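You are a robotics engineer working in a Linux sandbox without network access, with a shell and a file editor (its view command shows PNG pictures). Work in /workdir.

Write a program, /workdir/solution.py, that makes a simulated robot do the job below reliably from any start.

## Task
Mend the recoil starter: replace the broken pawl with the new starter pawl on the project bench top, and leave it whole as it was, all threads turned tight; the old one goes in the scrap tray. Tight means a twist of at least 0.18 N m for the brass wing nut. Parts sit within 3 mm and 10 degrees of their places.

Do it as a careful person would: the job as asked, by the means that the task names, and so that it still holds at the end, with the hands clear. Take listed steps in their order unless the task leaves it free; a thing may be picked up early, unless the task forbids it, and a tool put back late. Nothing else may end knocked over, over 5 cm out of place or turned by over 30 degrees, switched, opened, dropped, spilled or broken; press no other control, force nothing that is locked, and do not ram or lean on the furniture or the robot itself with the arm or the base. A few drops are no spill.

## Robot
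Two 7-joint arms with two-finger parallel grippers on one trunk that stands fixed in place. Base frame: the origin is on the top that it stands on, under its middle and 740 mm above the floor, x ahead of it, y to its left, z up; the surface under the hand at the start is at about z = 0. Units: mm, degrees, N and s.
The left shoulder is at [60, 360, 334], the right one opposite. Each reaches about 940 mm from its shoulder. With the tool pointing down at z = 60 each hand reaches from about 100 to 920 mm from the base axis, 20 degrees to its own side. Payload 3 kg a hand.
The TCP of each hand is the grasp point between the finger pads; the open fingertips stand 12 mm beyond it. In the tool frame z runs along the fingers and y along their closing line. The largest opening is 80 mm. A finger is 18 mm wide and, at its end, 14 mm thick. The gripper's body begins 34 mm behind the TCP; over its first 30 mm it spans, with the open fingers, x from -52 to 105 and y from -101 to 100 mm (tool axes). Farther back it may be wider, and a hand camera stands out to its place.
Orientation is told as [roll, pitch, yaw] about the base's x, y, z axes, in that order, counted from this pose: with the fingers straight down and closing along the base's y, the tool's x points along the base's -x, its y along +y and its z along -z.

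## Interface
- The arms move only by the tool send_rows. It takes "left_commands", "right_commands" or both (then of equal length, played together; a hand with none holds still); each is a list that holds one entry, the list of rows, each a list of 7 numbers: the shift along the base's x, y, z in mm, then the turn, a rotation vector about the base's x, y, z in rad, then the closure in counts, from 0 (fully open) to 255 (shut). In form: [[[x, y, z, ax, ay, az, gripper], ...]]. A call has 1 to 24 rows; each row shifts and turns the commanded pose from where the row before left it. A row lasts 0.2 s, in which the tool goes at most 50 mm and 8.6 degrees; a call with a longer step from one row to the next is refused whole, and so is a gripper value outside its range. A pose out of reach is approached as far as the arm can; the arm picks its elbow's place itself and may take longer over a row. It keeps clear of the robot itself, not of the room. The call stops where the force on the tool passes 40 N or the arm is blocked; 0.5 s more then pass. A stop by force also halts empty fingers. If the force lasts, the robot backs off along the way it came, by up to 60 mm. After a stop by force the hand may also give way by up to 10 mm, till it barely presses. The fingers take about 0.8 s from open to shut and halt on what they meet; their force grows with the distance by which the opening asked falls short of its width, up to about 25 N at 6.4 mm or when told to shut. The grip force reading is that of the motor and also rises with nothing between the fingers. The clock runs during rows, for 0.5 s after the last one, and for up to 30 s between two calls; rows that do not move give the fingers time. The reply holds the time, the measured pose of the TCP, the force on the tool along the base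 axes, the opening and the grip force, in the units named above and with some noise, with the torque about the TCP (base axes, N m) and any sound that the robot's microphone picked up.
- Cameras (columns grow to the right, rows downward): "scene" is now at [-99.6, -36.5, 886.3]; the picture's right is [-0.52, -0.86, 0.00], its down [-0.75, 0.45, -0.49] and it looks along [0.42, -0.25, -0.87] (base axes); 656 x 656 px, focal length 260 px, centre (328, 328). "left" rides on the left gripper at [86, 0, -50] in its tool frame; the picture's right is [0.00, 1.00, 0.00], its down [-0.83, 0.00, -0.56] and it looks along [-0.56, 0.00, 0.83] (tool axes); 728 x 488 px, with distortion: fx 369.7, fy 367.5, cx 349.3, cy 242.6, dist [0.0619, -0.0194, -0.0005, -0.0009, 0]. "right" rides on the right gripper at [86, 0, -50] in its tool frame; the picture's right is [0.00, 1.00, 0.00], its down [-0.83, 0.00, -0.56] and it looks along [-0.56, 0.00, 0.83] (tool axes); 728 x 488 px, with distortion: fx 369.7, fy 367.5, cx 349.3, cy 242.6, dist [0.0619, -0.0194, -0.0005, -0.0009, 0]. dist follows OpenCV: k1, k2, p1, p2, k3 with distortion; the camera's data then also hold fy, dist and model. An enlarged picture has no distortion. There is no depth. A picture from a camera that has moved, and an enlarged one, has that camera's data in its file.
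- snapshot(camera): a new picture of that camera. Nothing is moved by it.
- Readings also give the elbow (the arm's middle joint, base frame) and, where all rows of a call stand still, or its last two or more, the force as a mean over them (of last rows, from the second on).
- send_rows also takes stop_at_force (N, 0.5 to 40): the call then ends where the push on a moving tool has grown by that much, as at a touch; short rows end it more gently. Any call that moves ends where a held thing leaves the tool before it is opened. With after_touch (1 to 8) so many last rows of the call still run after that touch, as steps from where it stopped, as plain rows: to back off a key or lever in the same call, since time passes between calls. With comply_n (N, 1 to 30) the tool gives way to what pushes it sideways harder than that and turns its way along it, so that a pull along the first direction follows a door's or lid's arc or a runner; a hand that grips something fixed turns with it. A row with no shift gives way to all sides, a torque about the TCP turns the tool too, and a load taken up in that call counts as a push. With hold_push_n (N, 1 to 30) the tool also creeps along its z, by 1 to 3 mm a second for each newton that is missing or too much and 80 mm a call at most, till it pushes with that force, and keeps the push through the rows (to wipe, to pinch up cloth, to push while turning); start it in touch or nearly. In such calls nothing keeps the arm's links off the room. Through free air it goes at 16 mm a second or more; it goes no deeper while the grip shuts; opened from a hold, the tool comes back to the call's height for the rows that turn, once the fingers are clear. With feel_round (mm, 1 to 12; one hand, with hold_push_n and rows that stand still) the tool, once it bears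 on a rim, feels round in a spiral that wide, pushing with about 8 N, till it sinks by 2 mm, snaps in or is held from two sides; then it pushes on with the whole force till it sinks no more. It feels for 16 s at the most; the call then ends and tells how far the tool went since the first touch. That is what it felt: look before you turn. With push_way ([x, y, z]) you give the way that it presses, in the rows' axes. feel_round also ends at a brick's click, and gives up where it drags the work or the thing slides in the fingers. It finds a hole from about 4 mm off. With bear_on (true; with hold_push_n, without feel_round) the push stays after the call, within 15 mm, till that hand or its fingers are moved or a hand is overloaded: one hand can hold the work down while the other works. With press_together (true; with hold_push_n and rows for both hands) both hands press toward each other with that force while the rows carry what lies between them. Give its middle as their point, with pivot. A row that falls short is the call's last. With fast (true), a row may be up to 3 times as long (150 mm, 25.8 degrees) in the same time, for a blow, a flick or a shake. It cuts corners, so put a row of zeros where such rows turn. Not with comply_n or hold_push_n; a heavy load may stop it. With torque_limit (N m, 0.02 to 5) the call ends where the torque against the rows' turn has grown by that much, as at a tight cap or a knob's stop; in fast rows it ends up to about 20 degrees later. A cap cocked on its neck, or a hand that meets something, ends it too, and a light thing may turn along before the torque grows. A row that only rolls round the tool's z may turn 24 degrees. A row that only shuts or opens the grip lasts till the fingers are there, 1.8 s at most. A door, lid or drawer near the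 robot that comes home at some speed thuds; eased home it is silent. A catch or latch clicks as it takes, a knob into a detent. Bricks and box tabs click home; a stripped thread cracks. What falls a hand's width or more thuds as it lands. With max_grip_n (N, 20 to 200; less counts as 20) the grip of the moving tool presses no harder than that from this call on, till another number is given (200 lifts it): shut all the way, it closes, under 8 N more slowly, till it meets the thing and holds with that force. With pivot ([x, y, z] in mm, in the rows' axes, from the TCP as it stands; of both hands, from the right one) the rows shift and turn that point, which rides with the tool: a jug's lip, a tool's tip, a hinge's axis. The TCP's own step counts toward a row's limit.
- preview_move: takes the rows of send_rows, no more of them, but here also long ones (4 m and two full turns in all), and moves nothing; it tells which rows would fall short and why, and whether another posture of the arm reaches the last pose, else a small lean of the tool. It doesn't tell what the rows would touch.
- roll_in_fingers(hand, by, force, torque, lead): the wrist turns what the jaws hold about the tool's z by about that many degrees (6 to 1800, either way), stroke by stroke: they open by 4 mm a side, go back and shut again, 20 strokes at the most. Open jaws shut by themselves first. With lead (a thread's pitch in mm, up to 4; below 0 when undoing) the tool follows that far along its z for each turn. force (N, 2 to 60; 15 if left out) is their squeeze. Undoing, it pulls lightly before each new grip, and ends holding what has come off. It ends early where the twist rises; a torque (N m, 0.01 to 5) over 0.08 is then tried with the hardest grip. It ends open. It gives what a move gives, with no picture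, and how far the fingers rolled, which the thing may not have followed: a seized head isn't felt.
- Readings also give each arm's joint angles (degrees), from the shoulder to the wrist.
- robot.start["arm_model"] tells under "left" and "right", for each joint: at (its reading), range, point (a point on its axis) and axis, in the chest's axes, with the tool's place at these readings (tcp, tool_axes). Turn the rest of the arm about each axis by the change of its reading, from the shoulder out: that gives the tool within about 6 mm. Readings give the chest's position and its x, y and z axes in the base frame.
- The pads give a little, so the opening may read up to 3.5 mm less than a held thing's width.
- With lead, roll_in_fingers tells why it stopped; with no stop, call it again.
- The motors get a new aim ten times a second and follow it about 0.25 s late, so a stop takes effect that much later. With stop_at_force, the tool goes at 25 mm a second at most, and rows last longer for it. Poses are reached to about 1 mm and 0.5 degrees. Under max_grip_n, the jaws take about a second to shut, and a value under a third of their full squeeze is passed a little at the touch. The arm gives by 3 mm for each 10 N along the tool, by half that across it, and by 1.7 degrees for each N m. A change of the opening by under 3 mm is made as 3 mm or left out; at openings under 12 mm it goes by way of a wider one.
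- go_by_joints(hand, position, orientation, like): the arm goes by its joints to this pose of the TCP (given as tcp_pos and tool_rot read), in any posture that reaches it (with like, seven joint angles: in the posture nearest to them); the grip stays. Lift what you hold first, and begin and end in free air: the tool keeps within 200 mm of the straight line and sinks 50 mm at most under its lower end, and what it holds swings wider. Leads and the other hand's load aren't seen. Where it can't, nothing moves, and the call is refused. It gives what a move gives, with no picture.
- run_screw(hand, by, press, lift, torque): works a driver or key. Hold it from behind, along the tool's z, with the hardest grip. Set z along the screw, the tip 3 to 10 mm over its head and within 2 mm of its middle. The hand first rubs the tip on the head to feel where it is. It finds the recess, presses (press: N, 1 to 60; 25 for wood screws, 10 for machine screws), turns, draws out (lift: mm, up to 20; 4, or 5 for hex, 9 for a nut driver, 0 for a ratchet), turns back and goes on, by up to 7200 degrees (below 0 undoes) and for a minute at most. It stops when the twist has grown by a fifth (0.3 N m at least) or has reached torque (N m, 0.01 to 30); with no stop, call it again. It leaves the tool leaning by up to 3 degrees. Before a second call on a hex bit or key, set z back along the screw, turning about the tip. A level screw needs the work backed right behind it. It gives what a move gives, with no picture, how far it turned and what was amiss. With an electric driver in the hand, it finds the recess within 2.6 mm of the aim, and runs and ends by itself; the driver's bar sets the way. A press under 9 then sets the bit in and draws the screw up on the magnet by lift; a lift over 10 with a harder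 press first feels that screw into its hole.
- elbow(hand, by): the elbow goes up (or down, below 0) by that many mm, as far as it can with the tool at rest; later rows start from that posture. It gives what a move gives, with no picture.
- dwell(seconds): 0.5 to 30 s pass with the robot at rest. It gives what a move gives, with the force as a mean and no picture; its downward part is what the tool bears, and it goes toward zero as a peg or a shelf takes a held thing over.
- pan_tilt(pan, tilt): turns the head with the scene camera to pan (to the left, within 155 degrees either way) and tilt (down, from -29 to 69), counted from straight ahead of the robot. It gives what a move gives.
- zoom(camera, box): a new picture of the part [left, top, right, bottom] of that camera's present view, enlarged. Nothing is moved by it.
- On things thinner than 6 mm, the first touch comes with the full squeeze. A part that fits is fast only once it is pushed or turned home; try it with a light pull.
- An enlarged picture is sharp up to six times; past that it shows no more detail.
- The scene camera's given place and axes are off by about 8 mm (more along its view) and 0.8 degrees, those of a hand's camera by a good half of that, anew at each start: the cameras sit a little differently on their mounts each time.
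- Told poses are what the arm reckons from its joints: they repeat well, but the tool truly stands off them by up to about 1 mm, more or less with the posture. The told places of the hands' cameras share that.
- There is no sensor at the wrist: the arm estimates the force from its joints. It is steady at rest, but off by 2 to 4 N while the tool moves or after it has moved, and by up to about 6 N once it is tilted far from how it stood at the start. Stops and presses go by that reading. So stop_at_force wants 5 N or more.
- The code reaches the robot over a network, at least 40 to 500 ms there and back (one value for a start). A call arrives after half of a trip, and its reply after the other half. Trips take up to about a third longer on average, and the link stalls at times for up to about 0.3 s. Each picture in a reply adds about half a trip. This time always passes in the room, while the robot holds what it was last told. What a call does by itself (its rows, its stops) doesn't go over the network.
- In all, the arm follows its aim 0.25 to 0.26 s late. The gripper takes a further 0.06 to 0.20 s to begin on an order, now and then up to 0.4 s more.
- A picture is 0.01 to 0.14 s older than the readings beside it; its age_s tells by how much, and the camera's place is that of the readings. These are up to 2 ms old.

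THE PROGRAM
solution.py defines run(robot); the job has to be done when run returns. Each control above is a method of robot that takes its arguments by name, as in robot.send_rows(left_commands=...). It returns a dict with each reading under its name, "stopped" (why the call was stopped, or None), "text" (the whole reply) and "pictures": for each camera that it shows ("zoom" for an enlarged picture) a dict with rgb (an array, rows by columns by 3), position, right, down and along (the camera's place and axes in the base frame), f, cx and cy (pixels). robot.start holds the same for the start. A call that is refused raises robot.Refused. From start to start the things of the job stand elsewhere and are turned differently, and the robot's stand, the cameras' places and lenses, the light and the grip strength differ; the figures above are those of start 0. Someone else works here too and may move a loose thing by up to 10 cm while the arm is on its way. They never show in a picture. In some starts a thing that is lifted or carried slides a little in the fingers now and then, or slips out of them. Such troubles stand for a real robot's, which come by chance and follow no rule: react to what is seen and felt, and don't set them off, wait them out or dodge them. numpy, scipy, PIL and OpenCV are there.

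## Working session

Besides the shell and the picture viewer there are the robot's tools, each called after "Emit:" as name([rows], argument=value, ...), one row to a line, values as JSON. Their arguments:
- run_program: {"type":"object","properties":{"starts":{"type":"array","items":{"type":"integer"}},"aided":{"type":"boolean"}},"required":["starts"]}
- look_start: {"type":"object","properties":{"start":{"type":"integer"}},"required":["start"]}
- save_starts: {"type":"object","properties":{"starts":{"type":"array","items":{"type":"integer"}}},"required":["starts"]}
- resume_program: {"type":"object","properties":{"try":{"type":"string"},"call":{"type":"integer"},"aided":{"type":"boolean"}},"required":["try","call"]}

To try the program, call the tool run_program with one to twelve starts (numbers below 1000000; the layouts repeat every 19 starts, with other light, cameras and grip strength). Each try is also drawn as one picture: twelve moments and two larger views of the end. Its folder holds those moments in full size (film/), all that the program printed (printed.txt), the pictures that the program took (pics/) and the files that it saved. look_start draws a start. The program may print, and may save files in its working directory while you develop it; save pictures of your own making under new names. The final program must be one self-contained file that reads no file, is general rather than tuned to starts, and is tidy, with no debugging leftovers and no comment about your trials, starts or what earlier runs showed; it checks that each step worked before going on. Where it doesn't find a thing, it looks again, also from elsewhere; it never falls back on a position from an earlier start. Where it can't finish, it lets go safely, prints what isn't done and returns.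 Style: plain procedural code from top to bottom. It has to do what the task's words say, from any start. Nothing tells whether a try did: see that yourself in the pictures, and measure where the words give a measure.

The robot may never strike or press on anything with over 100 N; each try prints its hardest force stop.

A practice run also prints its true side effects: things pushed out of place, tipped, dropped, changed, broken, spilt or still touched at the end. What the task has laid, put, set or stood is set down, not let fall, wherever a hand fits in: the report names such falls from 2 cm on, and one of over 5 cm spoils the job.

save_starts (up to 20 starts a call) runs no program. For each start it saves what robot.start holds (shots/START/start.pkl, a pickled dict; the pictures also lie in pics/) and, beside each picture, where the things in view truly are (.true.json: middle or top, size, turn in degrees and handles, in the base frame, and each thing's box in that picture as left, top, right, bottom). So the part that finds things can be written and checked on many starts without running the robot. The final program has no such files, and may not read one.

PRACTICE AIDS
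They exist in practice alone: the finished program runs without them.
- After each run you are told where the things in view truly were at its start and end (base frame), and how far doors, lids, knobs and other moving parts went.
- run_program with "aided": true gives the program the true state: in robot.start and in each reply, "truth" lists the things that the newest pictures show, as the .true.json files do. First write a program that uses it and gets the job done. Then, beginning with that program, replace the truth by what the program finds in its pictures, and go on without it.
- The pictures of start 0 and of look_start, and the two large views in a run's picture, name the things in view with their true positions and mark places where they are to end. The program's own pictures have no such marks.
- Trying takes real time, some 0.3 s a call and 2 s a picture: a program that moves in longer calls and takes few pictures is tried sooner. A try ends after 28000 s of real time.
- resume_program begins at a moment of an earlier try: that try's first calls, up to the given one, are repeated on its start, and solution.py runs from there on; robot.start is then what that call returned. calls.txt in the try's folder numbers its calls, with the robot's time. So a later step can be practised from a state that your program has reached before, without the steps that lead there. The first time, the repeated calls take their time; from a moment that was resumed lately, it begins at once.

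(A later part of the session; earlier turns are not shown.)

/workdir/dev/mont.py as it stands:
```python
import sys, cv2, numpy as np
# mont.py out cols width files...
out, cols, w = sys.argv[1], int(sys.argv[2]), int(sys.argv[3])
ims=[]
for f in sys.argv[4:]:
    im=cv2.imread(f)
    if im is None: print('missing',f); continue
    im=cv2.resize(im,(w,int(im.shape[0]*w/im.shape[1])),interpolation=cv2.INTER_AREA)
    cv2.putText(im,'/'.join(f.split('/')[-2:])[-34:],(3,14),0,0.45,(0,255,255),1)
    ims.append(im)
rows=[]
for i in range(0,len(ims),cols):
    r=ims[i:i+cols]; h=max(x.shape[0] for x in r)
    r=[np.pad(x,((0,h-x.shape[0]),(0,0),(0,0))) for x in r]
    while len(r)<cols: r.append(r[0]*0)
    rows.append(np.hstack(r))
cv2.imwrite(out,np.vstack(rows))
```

```bash
cd /workdir && grep -n -E "CHAOS|TRUTH|seek|match_both|match_part|look v" runs/050_start3/log.txt | awk '/CHAOS.*broken pawl/{f=1} f' | head -130 | cut -c1-170
```

```text
525:      CHAOS ('broken pawl', False, False) r 36
527:            TRUTH broken pawl [352.0, -317.0, 53.0] -22.0 49
532:        > seek left broken pawl
535:          look v48 left (288.7 -216.3 189.7|-65.0 t0.3)
536:          look v49 left (288.7 -216.3 189.7|-65.0 t0.3)
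537:          < match_part v49 broken pawl (301.4 -355.0 54.9|-77.2 t6.0) = [0.69 (316.3 -369.0 54.5|-160.5 t90.0)]
538:          look v50 left (288.7 -216.3 189.7|-65.0 t0.3)
539:          < match_part v50 broken pawl (335.6 -354.5 54.9|113.0 t7.2) = [0.70 (327.0 -366.2 54.5|-160.6 t90.0)]
542:          look v51 left (318.0 -236.0 190.0|175.2 t0.3)
543:          look v52 left (318.0 -236.0 190.0|175.2 t0.3)
544:          < match_part v52 broken pawl (327.0 -366.2 54.5|-160.6 t90.0) = [0.46 (324.3 -371.0 59.5|20.5 t120.7)]
545:          < match_both ['v50', 'v52'] broken pawl = [0.40 (323.0 -353.4 60.6|-42.3 t88.7)]
546:          look v53 left (318.0 -236.0 190.0|175.2 t0.3)
547:          < match_part v53 broken pawl (286.3 -107.8 6.2|-16.6 t1.0) = [0.49 (289.3 -112.6 16.3|146.1 t150.0)]
548:          look v54 left (318.0 -236.0 190.0|175.2 t0.3)
549:          < match_part v54 broken pawl (329.8 -357.4 55.1|25.1 t6.0) = [0.65 (331.6 -359.8 56.1|84.6 t60.0)]
550:          < match_both ['v50', 'v54'] broken pawl = [0.42 (323.1 -353.4 60.5|-56.7 t89.4)]
551:          look v55 left (318.0 -236.0 190.0|175.2 t0.3)
552:          < match_part v55 broken pawl (342.5 -341.6 6.3|151.9 t0.9) = [0.10 (343.5 -327.2 27.5|-117.5 t90.0)]
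553:          look v56 left (318.0 -236.0 190.0|175.2 t0.3)
554:          < match_part v56 broken pawl (297.2 -234.4 104.5|-73.2 t0.1) = [0.12 (265.6 -221.8 60.0|-65.8 t180.0)]
555:          look v57 left (318.0 -236.0 190.0|175.2 t0.3)
556:          < match_part v57 broken pawl (287.8 -410.5 10.9|-83.3 t94.3) = [0.30 (304.0 -380.6 56.5|55.3 t90.0)]
559:          look v58 left (277.7 -227.0 189.6|-19.8 t0.2)
560:          look v59 left (277.7 -227.0 189.6|-19.8 t0.2)
561:          < match_part v59 broken pawl (327.0 -366.2 54.5|-160.6 t90.0) = [0.61 (324.0 -367.9 54.5|-138.3 t90.0)]
562:          < match_both ['v50', 'v59'] broken pawl = [0.41 (319.2 -343.2 68.9|-42.8 t86.0)]
563:          look v60 left (277.7 -227.0 189.6|-19.8 t0.2)
564:          < match_part v60 broken pawl (331.6 -359.8 56.1|84.6 t60.0) = [0.60 (323.8 -367.8 54.5|-135.7 t90.0)]
565:          < match_both ['v50', 'v60'] broken pawl = [0.40 (317.6 -340.1 72.4|-69.1 t90.2)]
566:          look v61 left (277.7 -227.0 189.6|-19.8 t0.2)
567:          < match_part v61 broken pawl (301.2 -299.7 6.1|-60.6 t2.8) = [0.57 (280.6 -276.9 61.3|121.8 t150.0)]
568:          look v62 left (277.7 -227.0 189.6|-19.8 t0.2)
569:          < match_part v62 broken pawl (267.1 -107.8 6.1|32.6 t1.8) = [0.44 (278.6 -106.7 5.5|-157.1 t90.0)]
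570:          < match_both ['v53', 'v62'] broken pawl = [0.00 None]
571:          look v63 left (277.7 -227.0 189.6|-19.8 t0.2)
572:          < match_part v63 broken pawl (297.2 -234.4 104.5|-73.2 t0.1) = [0.06 (314.9 -237.2 56.5|-14.0 t90.0)]
573:          look v64 left (277.7 -227.0 189.6|-19.8 t0.2)
574:          < match_part v64 broken pawl (340.5 -277.6 49.0|-69.4 t0.0) = [0.06 (349.7 -264.9 59.9|75.9 t60.0)]
577:          look v65 left (320.2 -130.1 250.0|-70.2 t0.3)
578:          look v66 left (320.2 -130.1 250.0|-70.2 t0.3)
579:          < match_part v66 broken pawl (327.0 -366.2 54.5|-160.6 t90.0) = [0.66 (329.4 -363.0 54.5|-141.1 t90.0)]
580:          < match_both ['v54', 'v66'] broken pawl = [0.00 None]
581:          look v67 left (320.2 -130.1 250.0|-70.2 t0.3)
582:          < match_part v67 broken pawl (331.6 -359.8 56.1|84.6 t60.0) = [0.62 (319.6 -367.8 54.5|-116.8 t90.0)]
583:          < match_both ['v54', 'v67'] broken pawl = [0.00 None]
584:          look v68 left (320.2 -130.1 250.0|-70.2 t0.3)
585:          < match_part v68 broken pawl (486.0 -115.2 5.9|-118.9 t3.5) = [0.40 (478.1 -98.7 16.3|135.1 t150.0)]
586:          look v69 left (320.2 -130.1 250.0|-70.2 t0.3)
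587:          < match_part v69 broken pawl (270.9 -94.7 6.0|23.2 t1.7) = [0.45 (272.7 -95.5 17.7|-161.7 t151.9)]
588:          < match_both ['v53', 'v69'] broken pawl = [0.35 (276.2 -104.6 10.7|-148.8 t152.7)]
589:          look v70 left (320.2 -130.1 250.0|-70.2 t0.3)
590:          < match_part v70 broken pawl (307.0 -223.1 6.4|-79.5 t2.8) = [0.51 (296.5 -194.0 53.7|86.7 t60.0)]
591:          look v71 left (320.2 -130.1 250.0|-70.2 t0.3)
592:          < match_part v71 broken pawl (297.2 -234.4 104.5|-73.2 t0.1) = [0.32 (286.8 -268.2 62.9|104.3 t150.0)]
593:          < match_both ['v61', 'v71'] broken pawl = [0.38 (285.2 -283.1 48.6|-61.2 t28.4)]
594:          look v72 left (320.2 -130.1 250.0|-70.2 t0.3)
595:          < match_part v72 broken pawl (345.4 -273.6 49.0|-69.4 t0.0) = [0.29 (350.0 -280.2 64.8|5.1 t150.0)]
596:          look v73 left (320.2 -130.1 250.0|-70.2 t0.3)
597:          < match_part v73 broken pawl (506.9 -374.7 11.6|29.4 t93.6) = [0.65 (506.7 -373.6 16.6|-55.8 t90.0)]
600:          look v74 left (300.0 -219.6 249.6|-9.9 t0.4)
601:          look v75 left (300.0 -219.6 249.6|-9.9 t0.4)
602:          < match_part v75 broken pawl (327.0 -366.2 54.5|-160.6 t90.0) = [0.65 (315.9 -374.1 54.5|-113.0 t90.0)]
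603:          < match_both ['v50', 'v75'] broken pawl = [0.31 (319.0 -343.4 68.2|-10.3 t85.5)]
604:          look v76 left (300.0 -219.6 249.6|-9.9 t0.4)
605:          < match_part v76 broken pawl (329.3 -349.6 55.3|-61.5 t6.5) = [0.44 (331.2 -365.4 61.5|-75.8 t120.0)]
606:          < match_both ['v66', 'v76'] broken pawl = [0.35 (327.1 -347.6 66.3|171.7 t83.2)]
607:          look v77 left (300.0 -219.6 249.6|-9.9 t0.4)
608:          < match_part v77 broken pawl (279.8 -274.3 54.9|-26.6 t4.1) = [0.44 (282.5 -277.9 61.3|118.2 t150.0)]
609:          < match_both ['v71', 'v77'] broken pawl = [0.25 (274.7 -264.6 79.5|-71.2 t36.6)]
610:          look v78 left (300.0 -219.6 249.6|-9.9 t0.4)
611:          < match_part v78 broken pawl (481.7 -109.2 6.0|-55.6 t11.3) = [0.44 (479.3 -101.8 10.3|-39.6 t30.0)]
612:          < match_both ['v68', 'v78'] broken pawl = [0.35 (485.0 -105.9 12.2|-77.8 t33.2)]
613:          look v79 left (300.0 -219.6 249.6|-9.9 t0.4)
614:          < match_part v79 broken pawl (297.2 -234.4 104.5|-73.2 t0.1) = [0.09 (331.3 -228.9 56.7|-109.5 t30.0)]
615:          look v80 left (300.0 -219.6 249.6|-9.9 t0.4)
616:          < match_part v80 broken pawl (343.1 -278.8 49.0|-69.4 t0.0) = [0.18 (352.8 -286.2 51.7|-179.6 t30.0)]
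617:          look v81 left (300.0 -219.6 249.6|-9.9 t0.4)
618:          < match_part v81 broken pawl (550.6 -159.5 13.5|5.2 t89.4) = [0.40 (569.5 -145.6 5.5|-83.5 t90.0)]
621:          look v82 left (239.7 -60.5 220.4|-60.4 t0.4)
622:          look v83 left (239.7 -60.5 220.4|-60.4 t0.4)
623:          < match_part v83 broken pawl (327.0 -366.2 54.5|-160.6 t90.0) = [0.00 (327.0 -366.2 54.5|-160.6 t90.0)]
624:          < match_both ['v66', 'v83'] broken pawl = [0.35 (326.6 -365.6 54.7|-57.4 t90.8)]
625:          look v84 left (239.7 -60.5 220.4|-60.4 t0.4)
626:          < match_part v84 broken pawl (267.0 -91.6 6.1|-171.7 t4.7) = [0.46 (266.1 -91.3 17.2|-163.7 t150.0)]
627:          < match_both ['v53', 'v84'] broken pawl = [0.00 None]
628:          look v85 left (239.7 -60.5 220.4|-60.4 t0.4)
629:          < match_part v85 broken pawl (321.5 -242.2 6.2|-151.2 t3.1) = [0.36 (304.9 -217.6 27.5|-91.7 t90.0)]
630:          < match_both ['v70', 'v85'] broken pawl = [0.30 (303.6 -212.3 31.5|-97.3 t29.4)]
631:          look v86 left (239.7 -60.5 220.4|-60.4 t0.4)
632:          < match_part v86 broken pawl (297.2 -234.4 104.5|-73.2 t0.1) = [0.55 (342.6 -311.0 65.4|-5.8 t120.0)]
633:          < match_both ['v80', 'v86'] broken pawl = [0.42 (344.0 -308.3 53.5|-78.2 t86.0)]
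634:          look v87 left (239.7 -60.5 220.4|-60.4 t0.4)
635:          < match_part v87 broken pawl (342.2 -270.6 49.0|-69.4 t0.0) = [0.19 (356.0 -257.1 49.0|-171.6 t0.0)]
636:          look v88 left (239.7 -60.5 220.4|-60.4 t0.4)
637:          < match_part v88 broken pawl (275.1 -353.6 49.0|-69.4 t0.0) = [0.39 (288.0 -365.8 49.0|6.7 t0.0)]
638:          < match_both ['v61', 'v88'] broken pawl = [0.33 (275.7 -271.3 74.5|117.3 t149.4)]
639:          look v89 left (239.7 -60.5 220.4|-60.4 t0.4)
640:          < match_part v89 broken pawl (331.1 -247.0 49.0|-69.4 t0.0) = [0.14 (364.7 -283.7 17.5|-148.5 t90.0)]
641:          look v90 left (239.7 -60.5 220.4|-60.4 t0.4)
642:          < match_part v90 broken pawl (232.8 -257.2 13.9|-84.4 t88.2) = [0.22 (223.0 -227.8 49.0|167.2 t0.0)]
645:          look v91 left (330.3 -100.0 220.8|-150.0 t0.4)
646:          look v92 left (330.3 -100.0 220.8|-150.0 t0.4)
647:          < match_part v92 broken pawl (327.0 -366.2 54.5|-160.6 t90.0) = [0.74 (325.4 -354.4 56.7|16.3 t60.0)]
648:          < match_both ['v50', 'v92'] broken pawl = [0.43 (327.4 -367.5 53.3|-106.2 t88.9)]
649:          look v93 left (330.3 -100.0 220.8|-150.0 t0.4)
650:          < match_part v93 broken pawl (351.2 -297.8 54.6|157.5 t6.4) = [0.43 (345.6 -302.5 59.9|28.4 t60.0)]
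651:          < match_both ['v86', 'v93'] broken pawl = [0.35 (343.9 -308.3 53.6|-72.7 t86.1)]
652:          look v94 left (330.3 -100.0 220.8|-150.0 t0.4)
653:          < match_part v94 broken pawl (297.2 -234.4 104.5|-73.2 t0.1) = [0.10 (279.1 -272.3 59.9|106.3 t60.0)]
654:          < match_both ['v61', 'v94'] broken pawl = [0.38 (282.0 -278.5 59.2|120.4 t149.1)]
655:          look v95 left (330.3 -100.0 220.8|-150.0 t0.4)
656:          < match_part v95 broken pawl (325.7 -355.7 61.0|-12.0 t96.4) = [0.76 (326.9 -345.8 61.5|-164.4 t120.0)]
657:          < match_both ['v50', 'v95'] broken pawl = [0.45 (335.0 -368.3 51.6|-174.2 t86.1)]
658:          look v96 left (330.3 -100.0 220.8|-150.0 t0.4)
659:          < match_part v96 broken pawl (307.7 -366.7 63.4|-19.2 t96.3) = [0.67 (324.3 -362.7 59.3|13.8 t120.0)]
660:          < match_both ['v50', 'v96'] broken pawl = [0.43 (323.6 -364.2 58.3|13.2 t115.3)]
661:          look v97 left (330.3 -100.0 220.8|-150.0 t0.4)
662:          < match_part v97 broken pawl (287.2 -226.5 16.2|82.4 t178.4) = [0.23 (301.1 -194.2 61.2|-93.2 t150.0)]
663:          < match_both ['v70', 'v97'] broken pawl = [0.37 (297.5 -194.6 52.9|104.5 t61.7)]
666:          look v98 left (249.7 20.1 219.8|170.0 t0.3)
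667:          look v99 left (249.7 20.1 219.8|170.0 t0.3)
668:          < match_part v99 broken pawl (326.9 -345.8 61.5|-164.4 t120.0) = [0.00 (326.9 -345.8 61.5|-164.4 t120.0)]
669:          < match_both ['v50', 'v99'] broken pawl = [0.10 (326.6 -350.2 58.1|-158.2 t122.7)]
670:          look v100 left (249.7 20.1 219.8|170.0 t0.3)
671:          < match_part v100 broken pawl (284.7 -94.9 5.7|-134.7 t2.9) = [0.35 (273.4 -90.7 12.0|28.4 t0.0)]
672:          < match_both ['v53', 'v100'] broken pawl = [0.28 (280.2 -107.2 16.5|-149.1 t148.7)]
673:          look v101 left (249.7 20.1 219.8|170.0 t0.3)
674:          < match_part v101 broken pawl (297.2 -234.4 104.5|-73.2 t0.1) = [0.00 (297.2 -234.4 104.5|-73.2 t0.1)]
675:          < match_both ['v77', 'v101'] broken pawl = [0.10 (290.9 -274.4 77.6|-78.0 t4.7)]
```

```bash
cd /workdir && python dev/mont.py /tmp/m1.png 2 728 runs/050_start3/v048.png runs/050_start3/v051.png runs/050_start3/v058.png runs/050_start3/v065.png && python dev/mont.py /tmp/m2.png 4 360 runs/050_start3/v0{49,50,54,55,86,93,95,80}.png && python dev/mont.py /tmp/m3.png 2 728 runs/050_start8/v051.png runs/050_start8/v058.png runs/050_start8/v055.png runs/050_start8/v057.png
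```

```text
(no output)
```

View /tmp/m1.png

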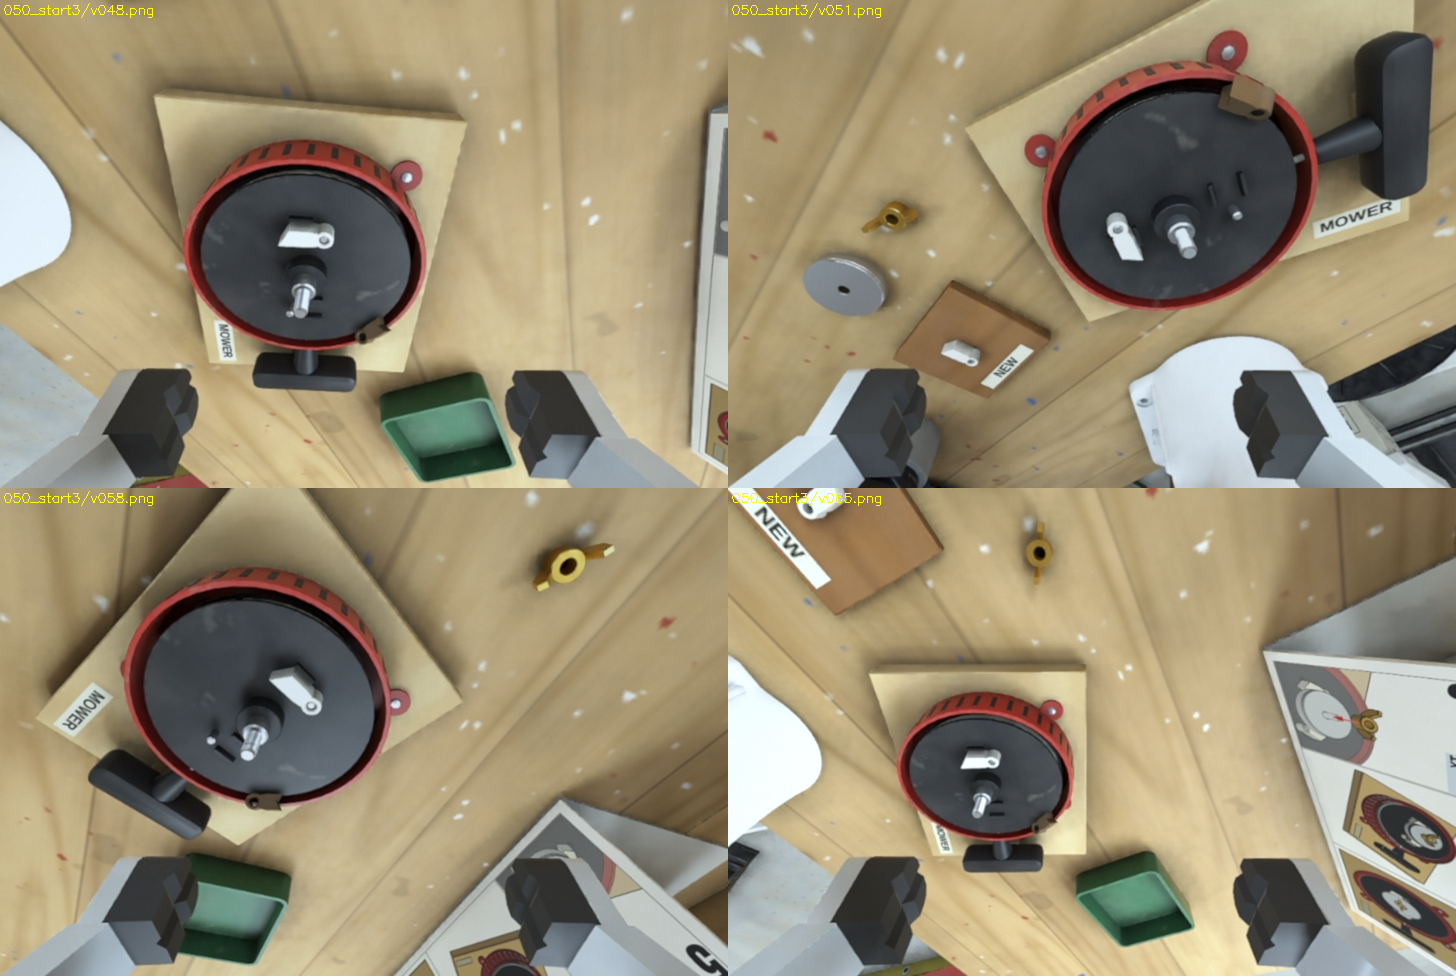

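View /tmp/m2.png

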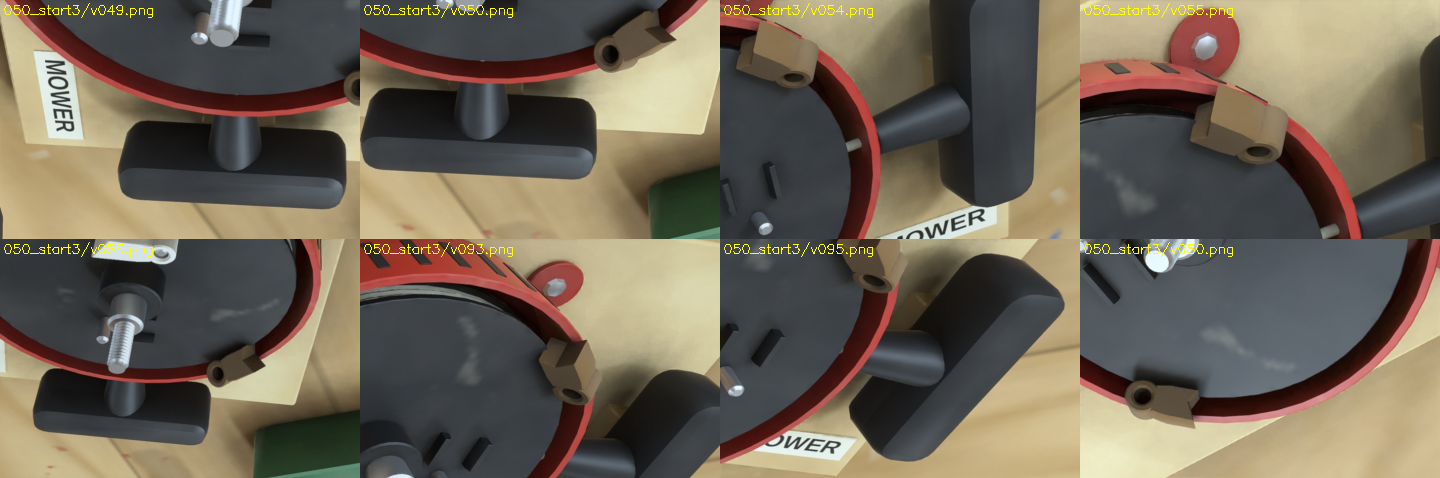

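View /tmp/m3.png

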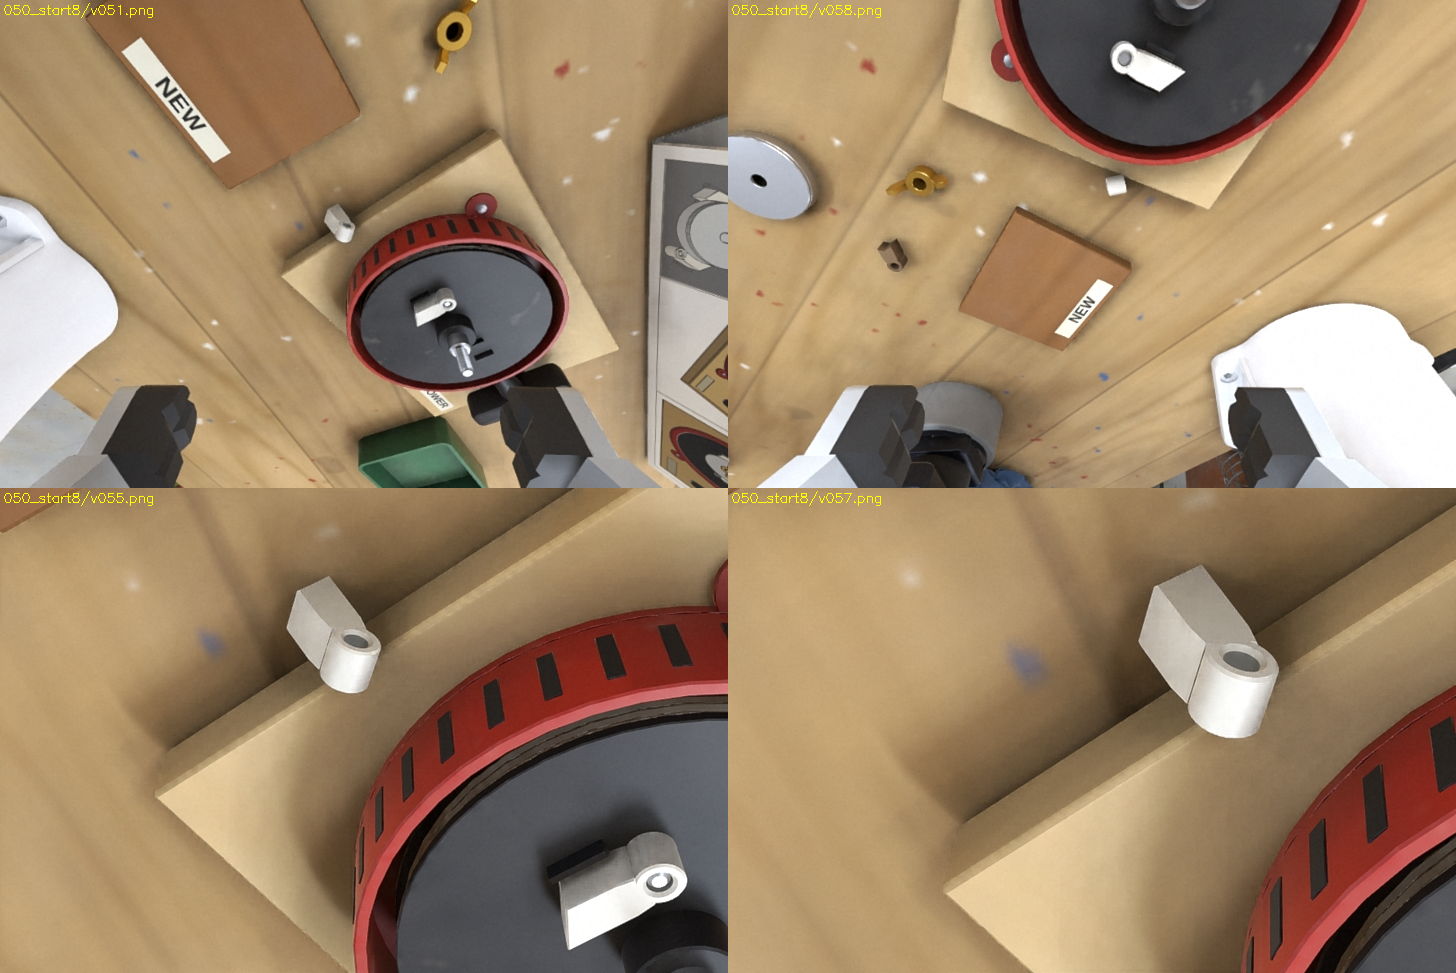

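```bash
cd /workdir && awk '/CHAOS.*broken pawl/{f=1} f' runs/050_start12/log.txt | grep -v "in_reach" | head -70 | sed -E 's/ q3.*\] ?//; s/^ +//' | cut -c1-190
```

```text
CHAOS ('broken pawl', False, False) r 12
send#170 l 2 t 402.2 [362.2, -215.5, 122.3] [0.2, -0.3, -51.9] F [0.0, 0.8, 0.2] Tz 0.05 w 30.8
TRUTH broken pawl [370.0, -241.0, 55.0] -47.0 0
send#171 l 1 t 403.5 [362.2, -215.5, 122.3] [0.2, -0.3, -51.9] F [0.1, 0.7, 0.2] Tz 0.05 w 0.0
> let_go left
send#172 l 1 t 404.8 [362.2, -215.5, 122.2] [0.2, -0.3, -51.9] F [0.1, 0.5, 0.2] Tz 0.04 w 36.0
send#173 l 3 t 406.2 [362.3, -215.1, 156.8] [-0.1, 0.2, -51.9] F [-0.9, 0.2, 0.5] Tz 0.07 w 36.0
> seek left broken pawl
send#175 l 5 t 408.8 [356.5, -194.3, 190.1] [-0.1, -0.1, -65.2] F [-0.7, -0.6, 1.1] Tz 0.06 w 80.0
look v43 left (356.5 -194.3 190.1|-65.2 t0.1)
look v44 left (356.5 -194.3 190.1|-65.2 t0.1)
< match_part v44 broken pawl (507.7 -125.6 6.0|87.9 t5.0) = [0.48 (520.7 -121.1 9.4|161.3 t92.7)]
look v45 left (356.5 -194.3 190.1|-65.2 t0.1)
< match_part v45 broken pawl (365.3 -212.4 103.6|-52.3 t0.4) = [0.43 (372.5 -248.5 54.5|134.4 t90.0)]
look v46 left (356.5 -194.3 190.1|-65.2 t0.1)
< match_part v46 broken pawl (400.7 -188.1 49.1|-48.6 t0.0) = [0.17 (410.4 -169.2 67.9|20.4 t120.0)]
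look v47 left (356.5 -194.3 190.1|-65.2 t0.1)
< match_part v47 broken pawl (373.1 -244.5 49.1|-48.6 t0.0) = [0.71 (374.4 -237.7 49.0|-49.0 t0.0)]
send#182 l 19 t 448.2 [385.8, -213.9, 190.0] [0.2, 0.1, 175.2] F [-0.5, 1.4, 0.1] Tz 0.08 w 80.0
look v48 left (385.8 -213.9 190.0|175.2 t0.2)
look v49 left (385.8 -213.9 190.0|175.2 t0.2)
< match_part v49 broken pawl (374.4 -237.7 49.0|-49.0 t0.0) = [0.91 (374.0 -238.0 49.0|-46.7 t0.0)]
< match_both ['v47', 'v49'] broken pawl = [0.86 (374.4 -237.6 49.1|-47.4 t0.6)]
< seek  = None (374.4 -237.6 49.1|-47.4 t0.6)
< set_down  = False 
> pick_up left broken pawl
< choose_grasp left broken pawl [] = [(371.9 -239.5 62.9|-67.4 t0.0) 34.84 23.84] 
send#186 l 19 t 461.0 [371.6, -238.9, 102.4] [-0.1, 0.0, -67.6] F [0.6, -0.6, -0.4] Tz 0.1 w 35.2
> see_part left broken pawl
look v50 left (371.6 -238.9 102.4|-67.6 t0.1)
< locate v50 STUMP (374.4 -237.6 49.1|-47.4 t0.6) 12 30 = [0.81 (374.5 -237.4 49.1|-47.2 t0.6)] 
< see_part  = True (374.5 -237.4 49.1|-47.2 t0.6)
< choose_grasp left broken pawl [] = [(372.2 -240.1 62.8|-27.2 t0.0) 33.83 22.83] 
send#189 l 9 t 466.8 [371.4, -240.3, 103.0] [0.0, 0.1, -27.2] F [-0.3, 0.6, 1.0] Tz 0.1 w 35.2
> close_on left broken pawl (374.5 -237.4 49.1|-47.2 t0.6) [(372.2 -240.1 62.8|-27.2 t0.0) 33.83 22.83]
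send#190 l 3 t 468.2 [372.5, -239.9, 87.3] [0.0, 0.1, -27.2] F [-0.9, 1.1, 0.4] Tz 0.13 w 35.2
send#191 l 19 t 472.7 [372.2, -240.3, 62.4] [0.0, 0.1, -27.2] F [0.0, 0.9, 0.3] Tz -0.02 w 35.2
< lower left 62.78 = -0.38 
send#192 l 1 t 478.5 [373.2, -239.2, 62.4] [0.1, 0.1, -27.2] F [1.9, 4.9, 1.3] Tz 0.04 w 27.6
send#193 l 1 t 484.2 [373.2, -239.2, 62.4] [0.1, 0.2, -27.2] F [0.8, 5.1, 1.9] Tz 0.03 w 27.2
send#194 l 1 t 485.4 [372.9, -240.2, 62.3] [0.1, 0.2, -27.2] F [0.2, 2.4, 0.3] Tz -0.02 w 34.2
send#195 l 3 t 486.7 [372.8, -240.4, 92.9] [0.0, 0.0, -27.2] F [0.3, 1.7, 0.2] Tz 0.09 w 34.2
< close_on  = False 
> seek left broken pawl
send#197 l 8 t 489.2 [366.0, -219.3, 189.8] [0.1, -0.2, -64.9] F [-0.8, -0.6, -1.6] Tz 0.01 w 80.0
look v51 left (366.0 -219.3 189.8|-64.9 t0.2)
look v52 left (366.0 -219.3 189.8|-64.9 t0.2)
< match_part v52 broken pawl (466.7 -399.9 5.6|-162.7 t3.7) = [0.38 (459.0 -392.6 11.5|-61.5 t90.0)]
look v53 left (366.0 -219.3 189.8|-64.9 t0.2)
< match_part v53 broken pawl (515.3 -143.4 5.8|-129.2 t2.5) = [0.42 (503.7 -132.8 25.5|-94.2 t90.0)]
look v54 left (366.0 -219.3 189.8|-64.9 t0.2)
< match_part v54 broken pawl (517.4 -125.1 6.0|-85.2 t3.1) = [0.48 (504.4 -131.3 25.5|-88.8 t90.0)]
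look v55 left (366.0 -219.3 189.8|-64.9 t0.2)
< match_part v55 broken pawl (374.5 -237.4 49.1|-47.2 t0.6) = [0.85 (373.5 -238.5 59.9|136.2 t180.0)]
send#204 l 19 t 516.2 [394.7, -238.7, 189.6] [-0.1, 0.3, 174.9] F [-0.3, 1.3, -0.3] Tz 0.03 w 80.0
look v56 left (394.7 -238.7 189.6|174.9 t0.3)
look v57 left (394.7 -238.7 189.6|174.9 t0.3)
< match_part v57 broken pawl (373.5 -238.5 59.9|136.2 t180.0) = [0.91 (373.5 -238.3 49.0|-44.2 t0.0)]
< match_both ['v55', 'v57'] broken pawl = [0.88 (373.9 -238.0 49.4|-45.2 t1.1)]
< seek  = None (373.9 -238.0 49.4|-45.2 t1.1)
< choose_grasp left broken pawl [(0.2 -3.6 13.7|20.0 t0.6)] = [(371.5 -240.1 63.1|-65.2 t0.0) 34.86 23.86] 
send#208 l 19 t 528.1 [372.6, -239.8, 103.9] [-0.1, -0.3, -65.2] F [0.1, -0.6, -0.2] Tz -0.03 w 35.0
> see_part left broken pawl
look v58 left (372.6 -239.8 103.9|-65.2 t0.3)
< locate v58 STUMP (373.9 -238.0 49.4|-45.2 t1.1) 12 30 = [0.77 (374.0 -237.6 49.3|-45.4 t1.1)] 
< see_part  = True (374.0 -237.6 49.3|-45.4 t1.1)
< choose_grasp left broken pawl [(0.2 -3.6 13.7|20.0 t0.6)] = [(371.7 -239.6 63.0|-65.4 t0.0) 34.86 23.86] 
> close_on left broken pawl (374.0 -237.6 49.3|-45.4 t1.1) [(371.7 -239.6 63.0|-65.4 t0.0) 34.86 23.86]
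send#211 l 3 t 532.7 [371.9, -240.0, 87.2] [0.3, 0.1, -65.7] F [0.0, 1.0, -1.1] Tz 0.01 w 35.0
send#212 l 19 t 537.3 [371.5, -239.9, 62.3] [0.3, 0.1, -65.7] F [-0.1, 1.0, 0.2] Tz 0.1 w 35.0
```

```bash
cd /workdir && cat src/35_camera.py src/40_motion.py; cat dev/sub.py
```

```text
MOUNT = pose_at(-86, 0, 50, 90, (145.77, 0, 0))  # a camera's nominal pose on its hand


def fingers_at(width):
    finger = [box(-9.5, 9.5, width / 2 - 0.3, width / 2 + 15, -12.5, 12, 50),
              box(-12, 12, width / 2 + 4, width / 2 + 60, 2, 60, 50)]
    return finger + placed(finger, pose_at(0, 0, 0, 180))


def look(job, hand, at=None, half=0.0):
    """A view from a hand's camera; with a point, enlarged to that many mm either side of it."""
    mount = job["mount"][hand]
    frame = hand_pose(job, hand) @ mount
    if at is None:
        picture = job["robot"].snapshot(camera=hand)["pictures"][hand]
    else:
        lens = job["lens"][hand]
        point = carry_points(np.linalg.inv(frame), [at])
        size = np.array(lens["rgb"].shape[1::-1])
        reach = size / 2 * np.clip(half * lens["lens"][0] / max(point[0, 2], 1) / (size[1] / 2), 1 / 6, 1)
        middle = np.clip(to_pixels(lens, point)[0], reach, size - reach)
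        corners = [int(round(v)) for v in (*(middle - reach), *(middle + reach))]
        picture = job["robot"].zoom(camera=hand, box=corners)["pictures"]["zoom"]
    view = make_view(picture, frame, placed(fingers_at(job["now"][hand + "_width"]), np.linalg.inv(mount)))
    view["hand"] = hand_pose(job, hand)
    return view


def calibrate(views, shape, pose):
    """Fit the camera's place on the hand and a thing's place on the bench to views from several sides.
    Returns the poorest agreement among the views, the camera's mount and the thing's pose."""
    rows, places = [], []
    for view in views:
        view["frame"] = view["hand"] @ MOUNT
        score, seen = locate_in_depth(view, shape, pose, 26, 2)
        rows.append(score ** 4 * np.c_[np.eye(3)[:, :2], -view["frame"][:3, :3]])
        places.append(score ** 4 * seen[:3, 3])
    x, y, *offset = np.linalg.lstsq(np.vstack(rows), np.concatenate(places), rcond=None)[0]
    pose = pose_at(x, y, 0, yaw_of(pose))

    def mount(n):
        return MOUNT @ pose_at(*n[:3], 0, n[3:6])

    def terms(n):
        return [(view, shape, np.linalg.inv(view["hand"] @ mount(n)) @ shifted(pose, [n[6], n[7], 0, n[8]]))
                for view in views]

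    numbers = fit_edges(terms, [0] * 9, [6, 6, 6, 0.5, 0.5, 0.5, 10, 10, 5], (2, 1.5, 1.5, 1, 1, 0.6, 0.6),
                        offset + [0] * 6)
    pose = shifted(pose, [numbers[6], numbers[7], 0, numbers[8]])
    score = min(agreement(dict(view, frame=view["hand"] @ mount(numbers)), shape, pose) for view in views)
    return score, mount(numbers), pose
# ---------------------------------------------------------------- moving the hands
# A hand's pose is that of its TCP, with z up and the camera behind (at -x) while the fingers point down.

MIDDLE_YAW = {"left": -100.0, "right": 10.0}
STILL = [0.0] * 6
SHOULDER = {"left": np.array([60.0, 360.0]), "right": np.array([60.0, -360.0])}
ELBOW_ROOM = 340.0  # with its wrist much nearer to its shoulder than this, an arm folds up
CROSSING = np.array([325.0, -175.0])  # the right hand changes sides here, well short of the leaflet


class Unfinished(Exception):
    """The job can't go on."""


class OutOfReach(Unfinished):
    """One hand can't get at a part."""


def hand_pose(job, hand):
    now = job["now"]
    pose = pose_at(*now[hand + "_tcp_pos"])
    pose[:3, :3] = Rotation.from_euler("xyz", now[hand + "_tool_rot"], degrees=True).as_matrix()
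    return pose


def hand_yaw(job, hand):
    return nearest_angle(yaw_of(hand_pose(job, hand)), MIDDLE_YAW[hand])


def wrist_from_shoulder(hand, pose):
    return carry_points(pose, [0, 0, 250])[:2] - SHOULDER[hand]


def between(hand, start, goal, shares):
    """Poses on the straight line between two, the wrist turning the way that stays within its range."""
    ends = []
    for pose in start, goal:
        yaw = nearest_angle(yaw_of(pose), MIDDLE_YAW[hand])
        lean = Rotation.from_matrix((pose_at(0, 0, 0, -yaw) @ pose)[:3, :3]).as_rotvec(degrees=True)
        ends.append(np.array([*pose[:3, 3], yaw, *lean]))
    steps = [ends[0] + share * (ends[1] - ends[0]) for share in shares]
    return [pose_at(*step[:4], step[4:]) for step in steps], np.linalg.norm((ends[1] - ends[0])[3:])


def send(job, hand, rows, width=None, **options):
    """Play rows of shift and turn with the jaws at an opening; returns why the robot stopped, if it did."""
    if width is not None:
        job["width"][hand] = width
    closure = float(np.clip(255 * (1 - job["width"][hand] / 80), 0, 255))
    rows = [[*map(float, row), closure] for row in rows]
    for first in range(0, len(rows), 24):
        job["now"] = job["robot"].send_rows(**{hand + "_commands": [rows[first:first + 24]]}, **options)
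        if job["now"]["stopped"]:
            break
    return job["now"]["stopped"]


def rows_along(path):
    return [[*(b - a)[:3, 3], *Rotation.from_matrix(b[:3, :3] @ a[:3, :3].T).as_rotvec()]
            for a, b in zip(path, path[1:])]


def move(job, hand, *poses, width=None, step=30.0, **options):
    """Go through poses on straight lines and come to rest; returns why the robot stopped, if it did."""
    rows = []
    for start, goal in zip((hand_pose(job, hand), *poses), poses):
        _, turn = between(hand, start, goal, [])
        count = int(max(np.linalg.norm((goal - start)[:3, 3]) / step, turn / 8)) + 1
        rows += rows_along(between(hand, start, goal, np.linspace(0, 1, count + 1))[0])
    return send(job, hand, rows + [STILL], width, **options)


def overreach(points):
    """How far points stand out beyond the near part of the bench, toward the post and the leaflet."""
    x, y = np.atleast_2d(points)[:, :2].T
    return max(0, (x - 395 - 0.9 * np.maximum(0, -20 - y)).max())


def with_room_to_turn(pose):
    """A pose drawn back till the gripper can swing round there without overreaching."""
    return shifted(pose, [-overreach(pose[:2, 3] + (115, 0))])


def way_to(job, hand, goal):
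    """Poses that lead up, over the things and down to a goal. A part is carried no higher than it must be."""
    path = [hand_pose(job, hand)]
    stations = [with_room_to_turn(path[0]), with_room_to_turn(goal), goal]
    if hand == "right" and (path[0][1, 3] > CROSSING[1]) != (goal[1, 3] > CROSSING[1]):
        halfway = between(hand, path[0], goal, [0.5])[0][0]
        stations.insert(1, shifted(halfway, CROSSING - halfway[:2, 3]))
    for station in stations:
        _, turn = between(hand, path[-1], station, [])
        count = int(max(np.hypot(*(station - path[-1])[:2, 3]) / 28, turn / 60) + 0.99)
        path += between(hand, path[-1], station, np.linspace(0, 1, count + 1)[1:])[0]
    heights = np.interp([np.hypot(*(pose - job["starter"])[:2, 3]) for pose in path], [80, 130, 170, 210],
                        [122, 88, 88, 55] if job["held"][hand] else [122, 122, 110, 90])
    return [raised(pose, max(0, height - pose[2, 3])) for pose, height in zip(path, heights)] + [goal]


def in_reach(job, hand, goal):
    """Whether the arm can follow the way to a pose."""
    path = [hand_pose(job, hand), *way_to(job, hand, goal)]
    path = [*path[:-2:len(path) // 20 + 1], *path[-2:]]
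    rows = [[*map(float, row), 0.0] for row in rows_along(path)]
    return "fall short" not in job["robot"].preview_move(**{hand + "_commands": [rows]})["text"]


def travel(job, hand, goal, width=None):
    """Go to a pose by way of free air; False if the hand lost what it held on the way."""
    for attempt in range(4):
        stopped = move(job, hand, *way_to(job, hand, goal), width=width)
        here = hand_pose(job, hand)
        if job["held"][hand] and not holding(job, hand):
            return False
        strayed = hand == "left" and attempt == 0 and goal[2, 3] < 200 and abs(elbow_strayed(job)) > 30
        if not stopped and not strayed and np.linalg.norm((here - goal)[:3, 3]) < 10:
            return True
        move(job, hand, raised(here, max(20, 135 - here[2, 3])))
        set_elbow(job, hand)
    raise Unfinished(f"the {hand} arm's way is barred")


def settle(job, hand, goal, within=0.3):
    """Bring the hand exactly over a pose. Small steps stick in the joints, so each try comes down from above."""
    for _ in range(5):
        here = hand_pose(job, hand)
        turn = Rotation.from_matrix(here[:3, :3] @ goal[:3, :3].T).magnitude()
        if np.hypot(*(here - goal)[:2, 3]) < within and abs((here - goal)[2, 3]) < 1.5 and turn < 0.012:
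            return
        move(job, hand, raised(goal, 6), goal, step=3)


def lower(job, hand, height):
    """Go gently down to a height, or till something bears; returns how far above it the hand ended."""
    for _ in range(3):
        gap = hand_pose(job, hand)[2, 3] - height
        count = int(gap / 1.3) + 1
        if gap < 1.2 or not send(job, hand, [[0, 0, -gap / count, 0, 0, 0]] * count, stop_at_force=6):
            break
        if job["held"][hand] and not holding(job, hand):
            break
    return hand_pose(job, hand)[2, 3] - height


def grip(job, hand, width):
    """Drive the jaws to an opening; returns the one that they reached."""
    send(job, hand, [STILL], width)
    return job["now"][hand + "_width"]


def holding(job, hand):
    """Whether the jaws are shut on a part: the stud, which they may meet when one slips out, is thinner than any."""
    return job["width"][hand] == 0 and job["now"][hand + "_width"] > 8.5


def go_by_joints(job, hand, position, orientation, like):
    """Go to a pose in the posture nearest to given joint angles; False if the robot finds no way there."""
    try:
        job["now"] = job["robot"].go_by_joints(hand=hand, position=position, orientation=orientation, like=like)
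    except job["robot"].Refused:
        return False
    return not job["now"]["stopped"]


def easy_posture(job, hand):
    """Rough joint angles for a hand's present pose, the left elbow swung out only as far as the wrist's turn asks."""
    x, y = wrist_from_shoulder(hand, hand_pose(job, hand))
    heading, yaw = np.degrees(np.arctan2(y, x)), hand_yaw(job, hand)
    side, swing = (-1, -12 - 0.18 * yaw) if hand == "left" else (1, 0)
    return [side * heading - swing, 10, swing, 140, -0.8 * swing, 50, side * (heading - yaw) - swing / 2]


def elbow_strayed(job):
    """By how many degrees the left elbow has swung too far out, toward the post."""
    return job["now"]["left_joint angles"][2] - easy_posture(job, "left")[2]


def set_elbow(job, hand):
    """In free air, swing an elbow back to its place."""
    if hand == "right" or abs(elbow_strayed(job)) > 5:
        like = [float(angle) for angle in easy_posture(job, hand)]
        go_by_joints(job, hand, job["now"][hand + "_tcp_pos"], job["now"][hand + "_tool_rot"], like)
def sub(p,*pairs):
    p='/workdir/'+p; s=open(p).read()
    for a,b in zip(pairs[::2],pairs[1::2]):
        assert s.count(a)==1,(p,a,s.count(a)); s=s.replace(a,b)
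    open(p,'w').write(s)
```

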